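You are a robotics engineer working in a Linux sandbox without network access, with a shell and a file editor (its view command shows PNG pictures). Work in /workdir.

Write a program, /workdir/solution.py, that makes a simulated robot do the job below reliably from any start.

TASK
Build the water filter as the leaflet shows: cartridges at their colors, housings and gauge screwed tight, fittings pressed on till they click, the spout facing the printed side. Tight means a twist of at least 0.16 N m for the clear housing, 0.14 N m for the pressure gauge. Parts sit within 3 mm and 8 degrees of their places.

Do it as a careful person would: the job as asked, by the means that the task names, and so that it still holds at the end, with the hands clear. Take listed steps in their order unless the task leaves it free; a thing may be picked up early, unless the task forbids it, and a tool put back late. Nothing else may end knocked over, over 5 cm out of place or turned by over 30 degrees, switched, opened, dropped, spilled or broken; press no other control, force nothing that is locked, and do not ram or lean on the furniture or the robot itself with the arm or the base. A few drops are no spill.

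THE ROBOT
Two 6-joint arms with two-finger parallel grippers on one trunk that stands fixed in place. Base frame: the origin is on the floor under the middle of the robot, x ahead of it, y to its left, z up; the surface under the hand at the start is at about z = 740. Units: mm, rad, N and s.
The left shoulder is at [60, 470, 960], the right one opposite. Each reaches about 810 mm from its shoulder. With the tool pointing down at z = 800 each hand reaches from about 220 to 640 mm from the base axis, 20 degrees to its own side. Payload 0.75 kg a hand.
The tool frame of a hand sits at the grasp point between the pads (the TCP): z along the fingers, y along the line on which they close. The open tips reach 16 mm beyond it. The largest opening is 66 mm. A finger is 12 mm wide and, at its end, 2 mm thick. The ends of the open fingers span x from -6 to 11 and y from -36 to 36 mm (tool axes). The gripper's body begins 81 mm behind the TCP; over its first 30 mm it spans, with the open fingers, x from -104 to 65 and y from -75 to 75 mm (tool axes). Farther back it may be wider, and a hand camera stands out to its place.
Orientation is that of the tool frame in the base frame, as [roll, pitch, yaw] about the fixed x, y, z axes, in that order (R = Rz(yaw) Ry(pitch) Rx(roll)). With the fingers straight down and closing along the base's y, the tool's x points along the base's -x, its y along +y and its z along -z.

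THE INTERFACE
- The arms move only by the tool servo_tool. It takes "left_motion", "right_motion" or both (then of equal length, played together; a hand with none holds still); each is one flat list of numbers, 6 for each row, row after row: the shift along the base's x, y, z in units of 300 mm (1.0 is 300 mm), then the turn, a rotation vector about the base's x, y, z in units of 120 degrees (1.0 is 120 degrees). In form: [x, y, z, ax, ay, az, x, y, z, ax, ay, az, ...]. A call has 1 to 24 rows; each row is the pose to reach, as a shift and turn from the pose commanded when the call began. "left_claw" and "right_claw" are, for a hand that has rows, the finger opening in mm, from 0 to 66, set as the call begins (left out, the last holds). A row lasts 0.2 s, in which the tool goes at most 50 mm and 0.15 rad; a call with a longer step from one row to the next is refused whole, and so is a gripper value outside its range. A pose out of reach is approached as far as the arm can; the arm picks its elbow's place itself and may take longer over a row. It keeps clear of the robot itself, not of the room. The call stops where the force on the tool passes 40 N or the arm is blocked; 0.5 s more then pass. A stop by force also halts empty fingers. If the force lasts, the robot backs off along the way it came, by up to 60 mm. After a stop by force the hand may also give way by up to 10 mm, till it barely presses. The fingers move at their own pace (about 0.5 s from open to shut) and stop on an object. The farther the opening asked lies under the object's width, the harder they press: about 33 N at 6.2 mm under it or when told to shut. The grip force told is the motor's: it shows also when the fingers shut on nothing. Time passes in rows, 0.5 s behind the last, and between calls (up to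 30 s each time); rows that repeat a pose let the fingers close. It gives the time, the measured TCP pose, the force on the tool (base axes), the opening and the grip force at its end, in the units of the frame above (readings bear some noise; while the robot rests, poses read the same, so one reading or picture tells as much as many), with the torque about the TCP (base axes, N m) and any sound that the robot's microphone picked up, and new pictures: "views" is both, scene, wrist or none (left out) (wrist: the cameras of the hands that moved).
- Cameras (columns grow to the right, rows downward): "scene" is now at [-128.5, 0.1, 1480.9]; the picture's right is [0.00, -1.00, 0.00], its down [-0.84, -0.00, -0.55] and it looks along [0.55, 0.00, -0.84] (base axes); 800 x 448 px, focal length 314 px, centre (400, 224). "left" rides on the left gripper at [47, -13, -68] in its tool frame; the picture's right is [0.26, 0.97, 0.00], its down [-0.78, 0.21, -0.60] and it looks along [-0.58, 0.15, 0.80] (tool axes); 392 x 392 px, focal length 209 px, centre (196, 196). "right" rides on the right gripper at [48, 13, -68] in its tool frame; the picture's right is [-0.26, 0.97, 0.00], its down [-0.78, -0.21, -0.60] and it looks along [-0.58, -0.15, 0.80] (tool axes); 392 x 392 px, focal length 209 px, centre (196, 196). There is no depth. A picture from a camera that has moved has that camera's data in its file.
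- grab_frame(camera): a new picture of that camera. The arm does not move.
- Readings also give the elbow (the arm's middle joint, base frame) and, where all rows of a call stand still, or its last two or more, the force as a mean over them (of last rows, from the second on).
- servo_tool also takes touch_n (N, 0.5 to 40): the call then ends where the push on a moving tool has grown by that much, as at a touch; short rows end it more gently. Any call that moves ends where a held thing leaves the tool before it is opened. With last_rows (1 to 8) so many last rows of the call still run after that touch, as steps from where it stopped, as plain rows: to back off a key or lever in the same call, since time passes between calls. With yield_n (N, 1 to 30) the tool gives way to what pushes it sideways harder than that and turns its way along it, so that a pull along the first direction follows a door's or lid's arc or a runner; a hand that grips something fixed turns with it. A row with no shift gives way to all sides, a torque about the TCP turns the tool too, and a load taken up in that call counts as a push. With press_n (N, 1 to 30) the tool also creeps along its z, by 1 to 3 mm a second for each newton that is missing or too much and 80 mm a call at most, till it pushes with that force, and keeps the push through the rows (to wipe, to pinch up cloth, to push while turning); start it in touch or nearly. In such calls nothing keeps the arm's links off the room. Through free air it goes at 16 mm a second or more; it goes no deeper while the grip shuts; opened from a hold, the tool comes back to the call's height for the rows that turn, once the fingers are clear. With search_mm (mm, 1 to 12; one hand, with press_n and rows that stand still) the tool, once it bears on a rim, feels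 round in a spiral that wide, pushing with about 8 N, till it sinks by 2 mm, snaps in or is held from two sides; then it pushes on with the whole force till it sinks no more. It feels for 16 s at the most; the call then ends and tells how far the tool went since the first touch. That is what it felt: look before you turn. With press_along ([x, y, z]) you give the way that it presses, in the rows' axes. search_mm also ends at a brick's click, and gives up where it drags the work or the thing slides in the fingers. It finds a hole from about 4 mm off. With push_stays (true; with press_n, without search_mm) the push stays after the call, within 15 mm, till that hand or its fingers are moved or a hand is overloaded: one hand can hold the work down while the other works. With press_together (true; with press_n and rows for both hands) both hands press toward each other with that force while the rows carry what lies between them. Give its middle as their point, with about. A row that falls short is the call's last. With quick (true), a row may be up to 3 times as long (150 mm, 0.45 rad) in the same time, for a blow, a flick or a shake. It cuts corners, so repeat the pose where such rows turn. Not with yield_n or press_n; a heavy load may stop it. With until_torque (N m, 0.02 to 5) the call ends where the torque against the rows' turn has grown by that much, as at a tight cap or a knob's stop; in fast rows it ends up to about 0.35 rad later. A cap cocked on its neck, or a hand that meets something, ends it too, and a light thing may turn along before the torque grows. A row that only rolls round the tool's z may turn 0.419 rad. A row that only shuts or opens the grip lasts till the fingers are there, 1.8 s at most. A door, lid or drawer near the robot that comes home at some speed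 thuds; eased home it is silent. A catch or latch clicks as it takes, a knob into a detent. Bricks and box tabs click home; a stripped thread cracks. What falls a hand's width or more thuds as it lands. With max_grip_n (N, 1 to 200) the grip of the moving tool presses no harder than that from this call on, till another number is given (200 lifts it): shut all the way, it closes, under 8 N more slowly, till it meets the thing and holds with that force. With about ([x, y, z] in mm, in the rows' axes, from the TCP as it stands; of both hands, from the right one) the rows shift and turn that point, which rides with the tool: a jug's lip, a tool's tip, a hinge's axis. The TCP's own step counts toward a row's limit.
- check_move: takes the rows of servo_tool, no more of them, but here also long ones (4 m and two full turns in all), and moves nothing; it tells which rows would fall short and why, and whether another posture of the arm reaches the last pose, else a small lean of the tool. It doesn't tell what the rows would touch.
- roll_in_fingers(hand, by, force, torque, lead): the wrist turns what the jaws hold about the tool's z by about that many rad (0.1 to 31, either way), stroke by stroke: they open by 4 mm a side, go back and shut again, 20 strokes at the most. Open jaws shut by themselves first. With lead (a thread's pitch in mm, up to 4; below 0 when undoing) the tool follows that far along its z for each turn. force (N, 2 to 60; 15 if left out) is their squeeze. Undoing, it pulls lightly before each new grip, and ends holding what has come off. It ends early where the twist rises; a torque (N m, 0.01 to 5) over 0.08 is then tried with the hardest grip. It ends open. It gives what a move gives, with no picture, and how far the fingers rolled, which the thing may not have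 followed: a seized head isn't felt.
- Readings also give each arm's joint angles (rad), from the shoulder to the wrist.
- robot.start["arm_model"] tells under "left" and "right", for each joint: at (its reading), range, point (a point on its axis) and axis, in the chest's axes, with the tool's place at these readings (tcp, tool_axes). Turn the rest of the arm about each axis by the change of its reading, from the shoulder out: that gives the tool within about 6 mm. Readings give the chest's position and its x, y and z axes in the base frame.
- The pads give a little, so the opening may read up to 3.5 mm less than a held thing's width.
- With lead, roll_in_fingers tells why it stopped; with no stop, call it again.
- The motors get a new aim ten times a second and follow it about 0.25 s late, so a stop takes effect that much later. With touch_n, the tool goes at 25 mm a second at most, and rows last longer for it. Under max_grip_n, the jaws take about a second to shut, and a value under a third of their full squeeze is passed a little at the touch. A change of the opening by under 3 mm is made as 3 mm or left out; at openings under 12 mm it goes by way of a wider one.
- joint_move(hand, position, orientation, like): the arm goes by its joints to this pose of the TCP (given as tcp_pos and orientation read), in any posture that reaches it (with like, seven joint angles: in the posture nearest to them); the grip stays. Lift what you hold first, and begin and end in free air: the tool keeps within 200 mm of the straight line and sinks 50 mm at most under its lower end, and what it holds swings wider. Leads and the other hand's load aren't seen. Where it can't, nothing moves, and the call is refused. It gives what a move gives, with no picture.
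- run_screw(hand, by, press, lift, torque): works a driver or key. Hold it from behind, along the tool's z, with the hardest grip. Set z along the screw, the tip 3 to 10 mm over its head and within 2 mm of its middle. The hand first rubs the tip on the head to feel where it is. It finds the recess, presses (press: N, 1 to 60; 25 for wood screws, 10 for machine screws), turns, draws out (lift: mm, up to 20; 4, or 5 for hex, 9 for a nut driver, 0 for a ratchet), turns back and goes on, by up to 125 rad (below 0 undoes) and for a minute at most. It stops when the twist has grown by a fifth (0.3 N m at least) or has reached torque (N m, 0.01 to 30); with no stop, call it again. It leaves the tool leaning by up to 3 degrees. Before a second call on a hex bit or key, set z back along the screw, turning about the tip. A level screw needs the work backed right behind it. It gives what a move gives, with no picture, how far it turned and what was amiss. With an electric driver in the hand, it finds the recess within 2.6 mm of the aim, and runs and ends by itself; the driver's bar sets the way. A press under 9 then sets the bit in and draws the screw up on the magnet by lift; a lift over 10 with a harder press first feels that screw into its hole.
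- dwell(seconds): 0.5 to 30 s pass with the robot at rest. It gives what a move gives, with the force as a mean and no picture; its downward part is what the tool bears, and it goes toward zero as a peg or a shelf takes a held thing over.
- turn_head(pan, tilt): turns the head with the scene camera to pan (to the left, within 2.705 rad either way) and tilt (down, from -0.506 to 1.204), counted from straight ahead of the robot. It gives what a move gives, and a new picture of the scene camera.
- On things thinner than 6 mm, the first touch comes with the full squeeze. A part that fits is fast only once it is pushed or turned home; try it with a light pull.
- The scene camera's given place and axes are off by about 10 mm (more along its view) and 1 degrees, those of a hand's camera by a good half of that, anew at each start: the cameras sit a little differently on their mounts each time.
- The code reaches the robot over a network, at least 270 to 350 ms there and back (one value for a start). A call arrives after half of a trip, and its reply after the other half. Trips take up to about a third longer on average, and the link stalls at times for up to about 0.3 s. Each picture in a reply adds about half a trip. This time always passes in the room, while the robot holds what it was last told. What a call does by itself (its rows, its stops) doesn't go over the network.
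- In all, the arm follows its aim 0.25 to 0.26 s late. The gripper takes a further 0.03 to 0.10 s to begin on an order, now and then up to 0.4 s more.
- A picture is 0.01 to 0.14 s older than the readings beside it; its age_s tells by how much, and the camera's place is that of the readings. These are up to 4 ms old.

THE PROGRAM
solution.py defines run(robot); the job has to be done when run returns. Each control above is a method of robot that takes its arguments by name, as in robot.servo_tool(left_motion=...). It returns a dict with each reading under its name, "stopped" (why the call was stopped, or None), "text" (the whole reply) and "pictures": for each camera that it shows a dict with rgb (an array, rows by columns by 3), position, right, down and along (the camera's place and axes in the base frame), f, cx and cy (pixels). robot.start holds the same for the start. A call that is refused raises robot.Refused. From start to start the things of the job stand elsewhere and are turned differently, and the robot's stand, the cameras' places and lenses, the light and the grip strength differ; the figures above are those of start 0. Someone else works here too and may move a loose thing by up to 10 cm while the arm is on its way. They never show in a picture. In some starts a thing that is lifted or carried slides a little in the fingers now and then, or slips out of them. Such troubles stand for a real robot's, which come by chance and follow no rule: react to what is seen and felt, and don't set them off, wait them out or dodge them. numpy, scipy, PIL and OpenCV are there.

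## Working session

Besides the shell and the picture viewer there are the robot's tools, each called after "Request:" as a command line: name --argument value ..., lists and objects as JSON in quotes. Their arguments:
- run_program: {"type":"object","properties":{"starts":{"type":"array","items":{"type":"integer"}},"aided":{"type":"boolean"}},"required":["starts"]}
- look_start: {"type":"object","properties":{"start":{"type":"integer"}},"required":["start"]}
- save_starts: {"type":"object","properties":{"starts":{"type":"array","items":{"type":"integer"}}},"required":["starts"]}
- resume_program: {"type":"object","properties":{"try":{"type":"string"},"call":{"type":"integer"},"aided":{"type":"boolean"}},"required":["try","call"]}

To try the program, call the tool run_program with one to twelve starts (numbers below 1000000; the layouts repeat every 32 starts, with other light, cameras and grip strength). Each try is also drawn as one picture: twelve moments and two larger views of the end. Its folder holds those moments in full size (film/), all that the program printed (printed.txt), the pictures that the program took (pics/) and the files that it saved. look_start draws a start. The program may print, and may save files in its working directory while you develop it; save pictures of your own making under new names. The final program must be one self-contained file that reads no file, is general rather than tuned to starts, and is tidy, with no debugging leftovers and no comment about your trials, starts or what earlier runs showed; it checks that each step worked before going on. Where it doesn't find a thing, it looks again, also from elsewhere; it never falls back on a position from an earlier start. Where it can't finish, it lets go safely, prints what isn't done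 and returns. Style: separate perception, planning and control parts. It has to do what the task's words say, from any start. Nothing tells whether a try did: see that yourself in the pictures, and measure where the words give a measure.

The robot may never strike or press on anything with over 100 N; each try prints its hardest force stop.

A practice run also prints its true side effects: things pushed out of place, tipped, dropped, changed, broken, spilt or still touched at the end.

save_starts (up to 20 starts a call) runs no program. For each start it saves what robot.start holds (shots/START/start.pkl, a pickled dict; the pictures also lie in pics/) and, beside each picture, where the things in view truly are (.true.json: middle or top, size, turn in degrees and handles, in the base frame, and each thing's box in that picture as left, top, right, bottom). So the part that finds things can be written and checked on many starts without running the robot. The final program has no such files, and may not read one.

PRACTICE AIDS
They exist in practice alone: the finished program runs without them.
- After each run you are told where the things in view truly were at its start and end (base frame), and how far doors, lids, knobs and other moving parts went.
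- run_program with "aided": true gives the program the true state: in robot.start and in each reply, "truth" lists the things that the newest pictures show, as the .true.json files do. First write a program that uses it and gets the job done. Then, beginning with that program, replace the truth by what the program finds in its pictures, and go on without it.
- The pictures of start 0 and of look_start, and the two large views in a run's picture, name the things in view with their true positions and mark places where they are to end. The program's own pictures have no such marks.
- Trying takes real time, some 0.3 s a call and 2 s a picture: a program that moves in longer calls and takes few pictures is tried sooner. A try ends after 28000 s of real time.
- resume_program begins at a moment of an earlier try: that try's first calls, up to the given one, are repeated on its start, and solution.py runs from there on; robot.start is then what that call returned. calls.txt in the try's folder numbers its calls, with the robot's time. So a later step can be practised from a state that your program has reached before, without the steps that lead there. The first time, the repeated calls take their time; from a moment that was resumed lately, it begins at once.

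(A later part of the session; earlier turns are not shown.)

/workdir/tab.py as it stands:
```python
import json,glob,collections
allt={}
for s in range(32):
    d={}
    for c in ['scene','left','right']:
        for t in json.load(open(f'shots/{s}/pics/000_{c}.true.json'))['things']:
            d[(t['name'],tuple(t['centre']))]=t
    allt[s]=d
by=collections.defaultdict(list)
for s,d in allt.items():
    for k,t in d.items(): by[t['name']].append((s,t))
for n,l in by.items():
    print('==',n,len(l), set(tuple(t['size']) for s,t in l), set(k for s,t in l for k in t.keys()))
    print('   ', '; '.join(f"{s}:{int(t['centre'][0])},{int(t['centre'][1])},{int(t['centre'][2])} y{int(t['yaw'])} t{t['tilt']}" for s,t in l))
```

View /workdir/v/a.png

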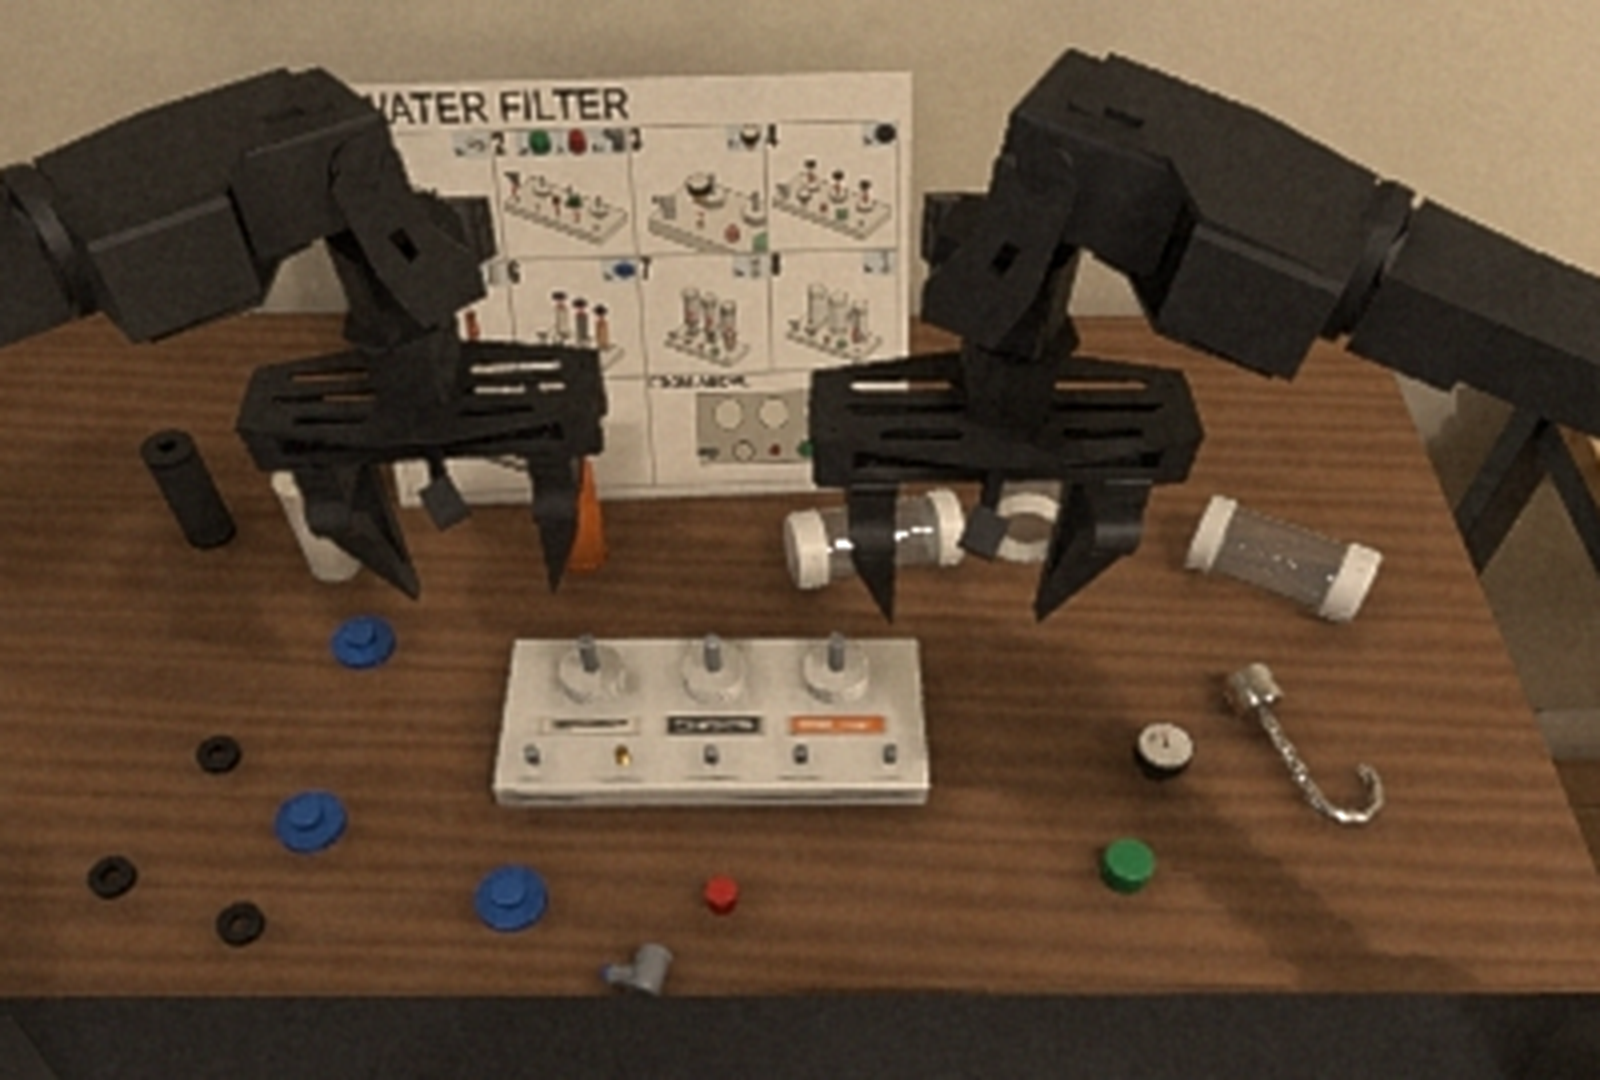

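View /workdir/v/b.png

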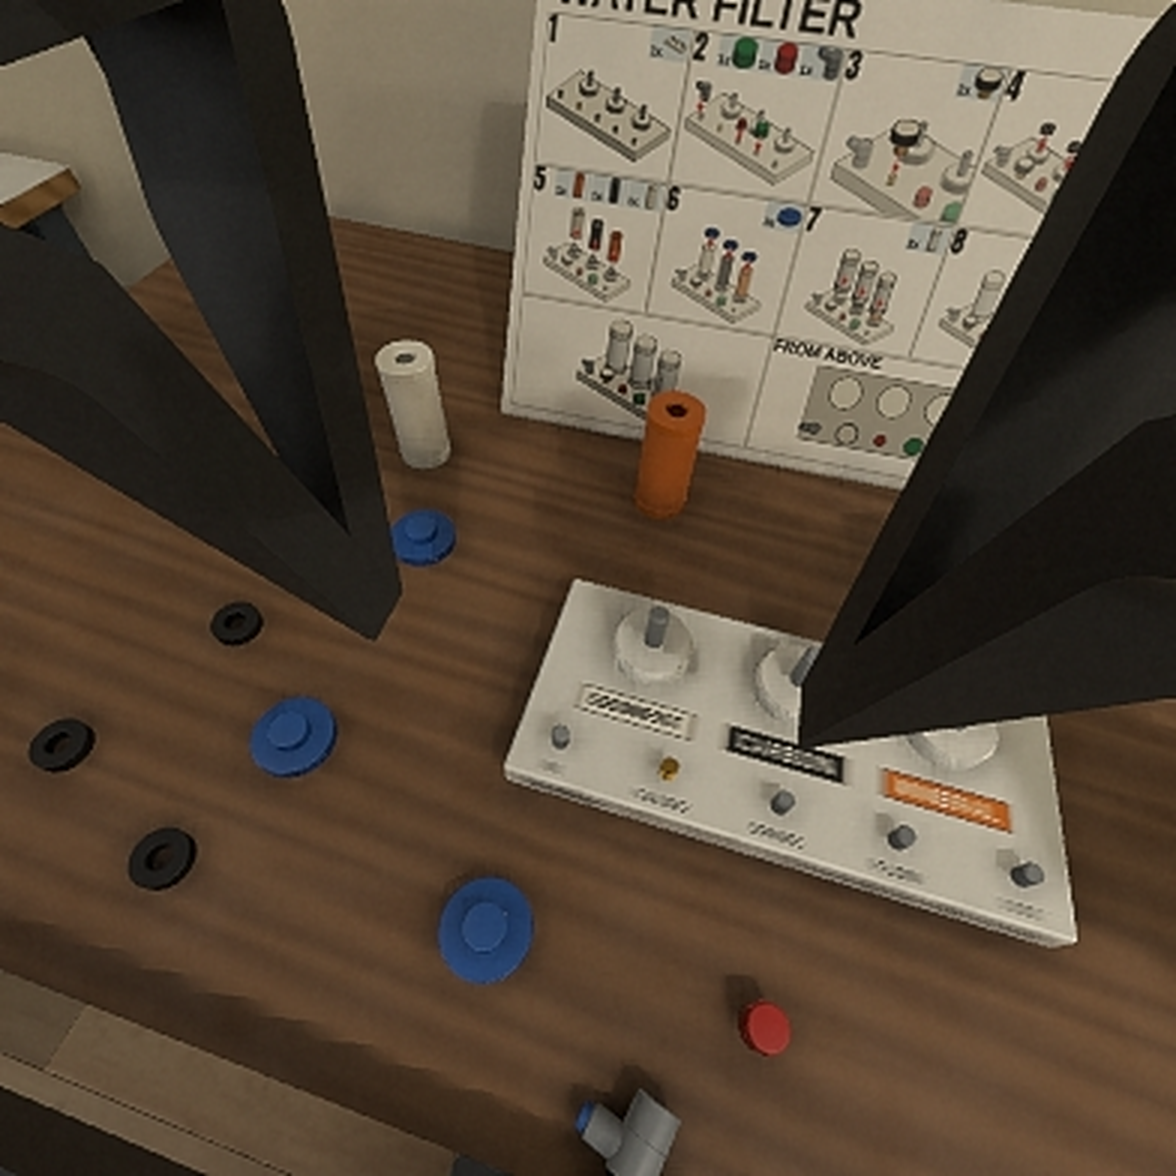

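```bash
cd /workdir; cat > solution.py <<'E'
import numpy as np, os, sys, time
from scipy.spatial.transform import Rotation as Rot
def R_of(rpy): return Rot.from_euler('xyz', rpy).as_matrix()
DOWN=np.diag([-1.,1,-1])
def Rz(a): return Rot.from_euler('z',a,degrees=True).as_matrix()
def Ry(a): return Rot.from_euler('y',a,degrees=True).as_matrix()
class Arm:
    def __init__(s,robot,h):
        s.r=robot;s.h=h
        s.p=np.array(robot.start[h+'_tcp_pos']);s.R=R_of(robot.start[h+'_orientation'])
    def go(s,p,R,views=None,hold=2,**kw):
        p=np.array(p,float)
        d=p-s.p; w=Rot.from_matrix(R@s.R.T).as_rotvec()
        n=int(max(1,np.ceil(np.linalg.norm(d)/40),np.ceil(np.linalg.norm(w)/0.13)))
        rows=[]
        for i in list(range(1,n+1))+[n]*hold: rows+=list(d*i/n/300)+list(w*i/n/np.radians(120))
        if views: kw['views']=views
        o=s.r.servo_tool(**{s.h+'_motion':[float(x) for x in rows]},**kw)
        s.p=p;s.R=R
        print(s.h,'cmd',p,'meas',o[s.h+'_tcp_pos'],'rot err',np.degrees(Rot.from_matrix(R_of(o[s.h+'_orientation'])@R.T).as_rotvec()).round(2),'F',o[s.h+'_ft_force'],o['stopped'],o['clock'])
        return o
def run(robot):
    print(os.getcwd(), os.listdir('.'), os.path.exists('/workdir/tab.py'), os.cpu_count(), sys.version)
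    print([a for a in dir(robot) if not a.startswith('_')])
    L=Arm(robot,'left');R=Arm(robot,'right')
    o=R.go([300,-450,1100],DOWN)
    print(o['text']); print({k:v for k,v in o.items() if k not in('text','pictures')})
    o=L.go([300,450,1100],DOWN,views='scene')
    print(o['text']); print({k:v for k,v in o.items() if k not in('text','pictures')})
    o=robot.turn_head(pan=0.1,tilt=0.7)
    o=L.go([640,180,980],Rz(-9)@Ry(-45)@DOWN,views='wrist')
    o=L.go([690,230,960],Rz(-9)@Ry(-50)@DOWN,views='wrist')
    o=L.go([690,130,960],Rz(-9)@Ry(-50)@DOWN,views='wrist')
    o=L.go([680,100,900],Rz(-20)@Ry(-45)@DOWN,views='wrist')
    o=L.go([450,150,900],Rz(-20)@Ry(-10)@DOWN,views='wrist')
    o=L.go([430,150,840],Rz(-20)@Ry(-10)@DOWN,views='wrist')
    o=L.go([430,60,840],Rz(-20)@Ry(-20)@DOWN,views='wrist')
    o=L.go([430,60,840],Rz(-20)@Ry(-20)@DOWN,views='wrist',left_claw=0,hold=5)
    print(robot.check_move(left_motion=[0,-1,0,0,0,0]))
    print(robot.grab_frame(camera='left')['text'])
E
```

```text
(no output)
```

Request:
run_program --starts '[0]' --aided true

```text
start 0: the program ran to its end; ended at 28 s after 13 calls; force stops 0; side effects: none; picture: runs/004_start0/film.png
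truly, at the start (base frame, mm): filter base middle [432.0, 57.0, 775.0], turned -90.0 degrees; rubber seal middle [306.0, 459.0, 744.0], turned -147.0 degrees; white cartridge middle [601.0, 367.0, 785.0], turned 104.0 degrees; blue centering cap middle [289.0, 189.0, 748.0], turned -48.0 degrees; rubber seal middle [408.0, 413.0, 744.0], turned 44.0 degrees; black cartridge middle [635.0, 476.0, 785.0], turned 85.0 degrees; blue centering cap middle [351.0, 335.0, 748.0], turned -115.0 degrees; rubber seal middle [271.0, 365.0, 744.0], turned 120.0 degrees; orange cartridge middle [609.0, 170.0, 785.0], turned -153.0 degrees; blue centering cap middle [513.0, 328.0, 748.0], turned 21.0 degrees; inlet elbow middle [235.0, 102.0, 749.0], turned -106.0 degrees; red port cap middle [288.0, 48.0, 749.0], turned -126.0 degrees; green flow knob middle [309.0, -224.0, 751.0], turned -172.0 degrees; pressure gauge middle [396.0, -260.0, 756.0], turned 146.0 degrees; clear housing middle [599.0, -63.0, 768.0], turned 103.0 degrees; clear housing middle [666.0, -195.0, 768.0], turned -10.0 degrees
truly, at the end (base frame, mm): filter base middle [432.0, 57.0, 775.0], turned -90.0 degrees; rubber seal middle [306.0, 459.0, 744.0], turned -147.0 degrees; white cartridge middle [601.0, 367.0, 785.0], turned 104.0 degrees; blue centering cap middle [289.0, 189.0, 748.0], turned -48.0 degrees; rubber seal middle [408.0, 413.0, 744.0], turned 44.0 degrees; black cartridge middle [635.0, 476.0, 785.0], turned 85.0 degrees; blue centering cap middle [351.0, 335.0, 748.0], turned -115.0 degrees; rubber seal middle [271.0, 365.0, 744.0], turned 120.0 degrees; orange cartridge middle [609.0, 170.0, 785.0], turned -153.0 degrees; blue centering cap middle [513.0, 328.0, 748.0], turned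 21.0 degrees; inlet elbow middle [235.0, 102.0, 749.0], turned -106.0 degrees; red port cap middle [288.0, 48.0, 749.0], turned -126.0 degrees; green flow knob middle [309.0, -224.0, 751.0], turned -172.0 degrees; pressure gauge middle [396.0, -260.0, 756.0], turned 146.0 degrees; clear housing middle [599.0, -63.0, 768.0], turned 103.0 degrees; clear housing middle [666.0, -195.0, 768.0], turned -10.0 degrees
ld fall short': 'row 1 (row 1: joint 2 at its end (1 is at the shoulder); short by 166.0 mm and 0.0 rad; no clear posture reaches the last pose from here)', 'truth': [{'name': 'filter base', 'centre': [432.0, 57.0, 775.0], 'size': [300.0, 136.0, 70.0], 'yaw': -90.0, 'tilt': 0, 'foot_top_z': [740.0, 810.0]}, {'name': 'rubber seal', 'centre': [306.0, 459.0, 744.0], 'size': [30.0, 29.0, 9.0], 'yaw': -147.0, 'tilt': 0, 'foot_top_z': [740.0, 749.0]}, {'name': 'white cartridge', 'centre': [601.0, 367.0, 785.0], 'size': [40.0, 40.0, 90.0], 'yaw': 104.0, 'tilt': 0, 'foot_top_z': [740.0, 830.0]}, {'name': 'blue centering cap', 'centre': [289.0, 189.0, 748.0], 'size': [47.0, 47.0, 17.0], 'yaw': -48.0, 'tilt': 0, 'foot_top_z': [740.0, 757.0]}, {'name': 'rubber seal', 'centre': [408.0, 413.0, 744.0], 'size': [30.0, 29.0, 9.0], 'yaw': 44.0, 'tilt': 0, 'foot_top_z': [740.0, 749.0]}, {'name': 'black cartridge', 'centre': [635.0, 476.0, 785.0], 'size': [40.0, 40.0, 90.0], 'yaw': 85.0, 'tilt': 0, 'foot_top_z': [740.0, 830.0]}, {'name': 'blue centering cap', 'centre': [351.0, 335.0, 748.0], 'size': [47.0, 47.0, 17.0], 'yaw': -115.0, 'tilt': 0, 'foot_top_z': [740.0, 757.0]}, {'name': 'rubber seal', 'centre': [271.0, 365.0, 744.0], 'size': [30.0, 29.0, 9.0], 'yaw': 120.0, 'tilt': 0, 'foot_top_z': [740.0, 749.0]}, {'name': 'orange cartridge', 'centre': [609.0, 170.0, 785.0], 'size': [40.0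, 40.0, 90.0], 'yaw': -153.0, 'tilt': 0, 'foot_top_z': [740.0, 830.0]}, {'name': 'blue centering cap', 'centre': [513.0, 328.0, 748.0], 'size': [47.0, 47.0, 17.0], 'yaw': 21.0, 'tilt': 0, 'foot_top_z': [740.0, 757.0]}, {'name': 'inlet elbow', 'centre': [235.0, 102.0, 749.0], 'size': [38.0, 21.0, 30.0], 'yaw': -106.0, 'tilt': 91, 'foot_top_z': [736.0, 763.0]}, {'name': 'red port cap', 'centre': [288.0, 48.0, 749.0], 'size': [20.0, 20.0, 19.0], 'yaw': -126.0, 'tilt': 0, 'foot_top_z': [740.0, 759.0]}, {'name': 'green flow knob', 'centre': [309.0, -224.0, 751.0], 'size': [32.0, 32.0, 22.0], 'yaw': -172.0, 'tilt': 0, 'foot_top_z': [740.0, 762.0]}, {'name': 'pressure gauge', 'centre': [396.0, -260.0, 756.0], 'size': [40.0, 40.0, 32.0], 'yaw': 146.0, 'tilt': 0, 'foot_top_z': [740.0, 772.0]}, {'name': 'clear housing', 'centre': [599.0, -63.0, 768.0], 'size': [57.0, 57.0, 131.0], 'yaw': 103.0, 'tilt': 90, 'foot_top_z': [740.0, 797.0]}, {'name': 'clear housing', 'centre': [666.0, -195.0, 768.0], 'size': [57.0, 57.0, 131.0], 'yaw': -10.0, 'tilt': 90, 'foot_top_z': [740.0, 797.0]}], 'pictures': {}}
taken
```

```bash
cd /workdir; ls -R runs/004_start0 | head -70; cut -c1-900 runs/004_start0/printed.txt | sed "s/'truth'.*//" | head -80; cat runs/004_start0/calls.txt | cut -c1-200
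```

```text
runs/004_start0:
calls.txt
film
film.png
pics
printed.txt
solution.py

runs/004_start0/film:
00_0s.png
01_6s.png
02_6s.png
03_8s.png
04_8s.png
05_14s.png
06_14s.png
07_20s.png
08_20s.png
09_27s.png
10_27s.png
11_28s.png

runs/004_start0/pics:
000_left.json
000_left.png
000_right.json
000_right.png
000_scene.json
000_scene.png
002_scene.json
002_scene.png
003_scene.json
003_scene.png
004_left.json
004_left.png
005_left.json
005_left.png
007_left.json
007_left.png
008_left.json
008_left.png
009_left.json
009_left.png
011_left.json
011_left.png
012_left.json
012_left.png
013_left.json
013_left.png
016_left.json
016_left.png
/workdir/runs/004_start0 ['.link', 'solution.py', 'printed.txt', 'pics'] True 2 3.13.15 (main, Aug  5 2026, 12:25:43) [GCC 15.3.0]
['Refused', 'start']
right cmd [ 300. -450. 1100.] meas [304.5, -449.3, 1101.9] rot err [ 0.78  0.57 -0.1 ] F [7.9, 1.2, 2.4] None 3.1
clock: 3.1
left_tcp_pos: [316.8, 158.6, 1034.7]
left_orientation: [3.135, -0.009, -3.141]
left_ft_force: [-0.1, -1.9, 1.1]
left_mean force: [0.31, -1.32, 0.9]
left_wrist_torque: [0.1, -0.02, -0.01]
left_gripper_width: 66.0
left_grasp_force: 0.1
left_joint angles: [0.88, 0.159, 0.0, 1.454, 0.003, 1.541, 0.88]
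left_elbow: [128.0, 387.9, 1246.9]
right_tcp_pos: [304.5, -449.3, 1101.9]
right_orientation: [3.128, -0.01, 3.14]
right_ft_force: [7.9, 1.2, 2.4]
right_mean force: [8.98, 0.95, 3.02]
right_wrist_torque: [-0.08, -0.31, 0.0]
right_gripper_width: 66.0
right_grasp_force: 0.0
right_joint angles: [0.073, -0.36, 0.0, 1.798, 0.014, 1.714, 0.077]
right_elbow: [10.0, -474.1, 1261.9]
right joints allow a turn about the tool's z of: [2.967, -3.142]
chest position: [-0.1, 0.0, 960.0]
chest axes: [[1.0, 0.0, 0.0], [0.0, 1.0, 0.0], [0.0, 0.0, 1.0]]
head pan, tilt: [0.002, 0.99]
{'stopped': None, 'clock': 3.1, 'left_tcp_pos': [316.8, 158.6, 1034.7], 'left_orientation': [3.135, -0.009, -3.141], 'left_ft_force': [-0.1, -1.9, 1.1], 'left_mean force': [0.31, -1.32, 0.9], 'left_wrist_torque': [0.1, -0.02, -0.01], 'left_gripper_width': 66.0, 'left_grasp_force': 0.1, 'left_joint angles': [0.88, 0.159, 0.0, 1.454, 0.003, 1.541, 0.88], 'left_elbow': [128.0, 387.9, 1246.9], 'right_tcp_pos': [304.5, -449.3, 1101.9], 'right_orientation': [3.128, -0.01, 3.14], 'right_ft_force': [7.9, 1.2, 2.4], 'right_mean force': [8.98, 0.95, 3.02], 'right_wrist_torque': [-0.08, -0.31, 0.0], 'right_gripper_width': 66.0, 'right_grasp_force': 0.0, 'right_joint angles': [0.073, -0.36, 0.0, 1.798, 0.014, 1.714, 0.077], 'right_elbow': [10.0, -474.1, 1261.9], "right joints allow a turn about the tool's z of": [2.967, -3.142], 'chest position': [-0.1, 0.0, 960.0], 'chest axes': [[1.0, 0.0, 0.0], [
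left cmd [ 300.  450. 1100.] meas [303.4, 447.9, 1098.2] rot err [-0.21  1.03  0.09] F [5.8, -2.4, -2.5] None 6.0
clock: 6.0
left_tcp_pos: [303.4, 447.9, 1098.2]
left_orientation: [-3.138, -0.018, -3.14]
left_ft_force: [5.8, -2.4, -2.5]
left_mean force: [5.2, -0.96, -2.05]
left_wrist_torque: [0.11, -0.29, 0.04]
left_gripper_width: 66.0
left_grasp_force: 0.1
left_joint angles: [0.086, -0.36, 0.0, 1.81, 0.005, 1.709, 0.087]
left_elbow: [10.1, 474.0, 1261.8]
right_tcp_pos: [304.1, -449.4, 1101.8]
right_orientation: [3.128, -0.012, 3.14]
right_ft_force: [7.9, 1.3, 2.2]
right_mean force: [7.34, 1.17, 1.79]
right_wrist_torque: [-0.09, -0.25, -0.04]
right_gripper_width: 66.0
right_grasp_force: 0.0
right_joint angles: [0.072, -0.361, 0.0, 1.798, 0.016, 1.716, 0.075]
right_elbow: [10.0, -474.1, 1261.9]
left joints allow a turn about the tool's z of: [3.142, -2.967]
chest position: [-0.1, 0.0, 960.0]
chest axes: [[1.0, 0.0, 0.0], [0.0, 1.0, 0.0], [0.0, 0.0, 1.0]]
head pan, tilt: [0.002, 0.99]
{'stopped': None, 'clock': 6.0, 'left_tcp_pos': [303.4, 447.9, 1098.2], 'left_orientation': [-3.138, -0.018, -3.14], 'left_ft_force': [5.8, -2.4, -2.5], 'left_mean force': [5.2, -0.96, -2.05], 'left_wrist_torque': [0.11, -0.29, 0.04], 'left_gripper_width': 66.0, 'left_grasp_force': 0.1, 'left_joint angles': [0.086, -0.36, 0.0, 1.81, 0.005, 1.709, 0.087], 'left_elbow': [10.1, 474.0, 1261.8], 'right_tcp_pos': [304.1, -449.4, 1101.8], 'right_orientation': [3.128, -0.012, 3.14], 'right_ft_force': [7.9, 1.3, 2.2], 'right_mean force': [7.34, 1.17, 1.79], 'right_wrist_torque': [-0.09, -0.25, -0.04], 'right_gripper_width': 66.0, 'right_grasp_force': 0.0, 'right_joint angles': [0.072, -0.361, 0.0, 1.798, 0.016, 1.716, 0.075], 'right_elbow': [10.0, -474.1, 1261.9], "left joints allow a turn about the tool's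 z of": [3.142, -2.967], 'chest position': [-0.1, 0.0, 960.0], 'chest axes': [[1.0, 0.0, 0.0
left cmd [640. 180. 980.] meas [638.5, 181.7, 975.8] rot err [-0.02  0.78 -0.4 ] F [-15.1, 9.8, -1.1] None 11.7
left cmd [690. 230. 960.] meas [687.3, 228.7, 956.2] rot err [ 0.06  0.73 -0.79] F [-12.4, 5.1, 1.1] None 13.5
left cmd [690. 130. 960.] meas [687.7, 132.6, 955.1] rot err [ 0.15  0.54 -0.82] F [-20.8, 15.0, -1.2] None 15.6
left cmd [680. 100. 900.] meas [677.4, 103.1, 894.6] rot err [ 0.23  0.67 -0.33] F [-22.3, 15.9, 0.5] None 17.5
left cmd [450. 150. 900.] meas [448.2, 152.7, 885.1] rot err [ 0.82  1.32 -0.15] F [10.4, -8.1, -4.4] None 20.2
left cmd [430. 150. 840.] meas [428.8, 150.4, 846.4] rot err [-0.67 -0.09 -0.14] F [3.6, -1.8, 5.4] None 22.1
left cmd [430.  60. 840.] meas [425.6, 64.2, 841.7] rot err [-0.3   0.54 -0.08] F [-8.9, 12.7, 2.6] None 24.1
left cmd [430.  60. 840.] meas [426.4, 63.1, 841.8] rot err [-0.08  0.34  0.01] F [-9.6, 12.2, 1.6] None 26.8
{'stopped': None, 'text': 'left hand would fall short: row 1 (row 1: joint 2 at its end (1 is at the shoulder); short by 166.0 mm and 0.0 rad; no clear posture reaches the last pose from here)', 'left hand would fall short': 'row 1 (row 1: joint 2 at its end (1 is at the shoulder); short by 166.0 mm and 0.0 rad; no clear posture reaches the last pose from here)', 
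taken
1 3.1 s servo_tool
2 6.0 s servo_tool
3 7.8 s turn_head
4 11.7 s servo_tool
5 13.5 s servo_tool
6 15.6 s servo_tool
7 17.5 s servo_tool
8 20.2 s servo_tool
9 22.1 s servo_tool
10 24.1 s servo_tool
11 26.8 s servo_tool
12 27.3 s check_move
13 27.7 s grab_frame
```

View /workdir/runs/004_start0/film.png

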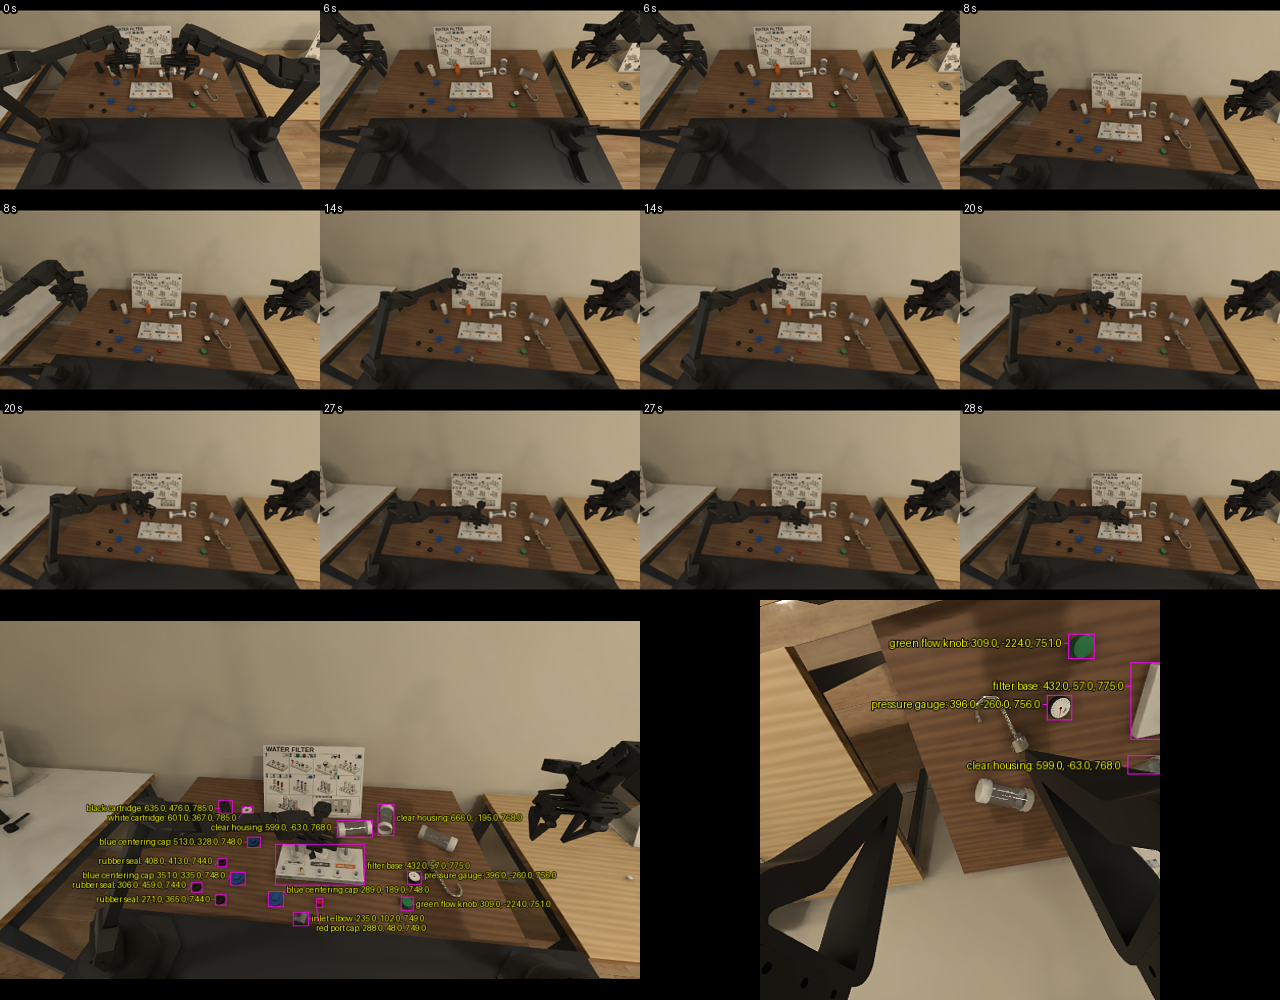

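```bash
cd /workdir; cat > mont.py <<'E'
import sys
from PIL import Image, ImageDraw
def mont(files,out,scale=2,cols=2,rot=True,crop=None):
    ims=[]
    for f in files:
        im=Image.open(f).convert('RGB')
        if rot and 'scene' not in f and im.size==(392,392): im=im.rotate(180)
        if crop: im=im.crop(crop)
        im=im.resize((int(im.width*scale),int(im.height*scale)),Image.LANCZOS)
        ImageDraw.Draw(im).text((4,4),'/'.join(f.split('/')[-3:]).replace('pics/',''),fill=(255,255,0))
        ims.append(im)
    w=max(i.width for i in ims);h=max(i.height for i in ims)
    rows=(len(ims)+cols-1)//cols
    M=Image.new('RGB',(w*min(cols,len(ims)),h*rows))
    for k,i in enumerate(ims): M.paste(i,((k%cols)*w,(k//cols)*h))
    M.save(out)
if __name__=='__main__':
    mont(sys.argv[3:],'/workdir/v/a.png',float(sys.argv[1]),int(sys.argv[2]))
E
python3 mont.py 2 2 runs/004_start0/pics/00{5,7,8}_left.png runs/004_start0/pics/011_left.png; python3 -c "
from mont import *
mont(['runs/004_start0/pics/%03d_left.png'%i for i in (9,12,13,16)],'v/b.png')"
```

```text
(no output)
```

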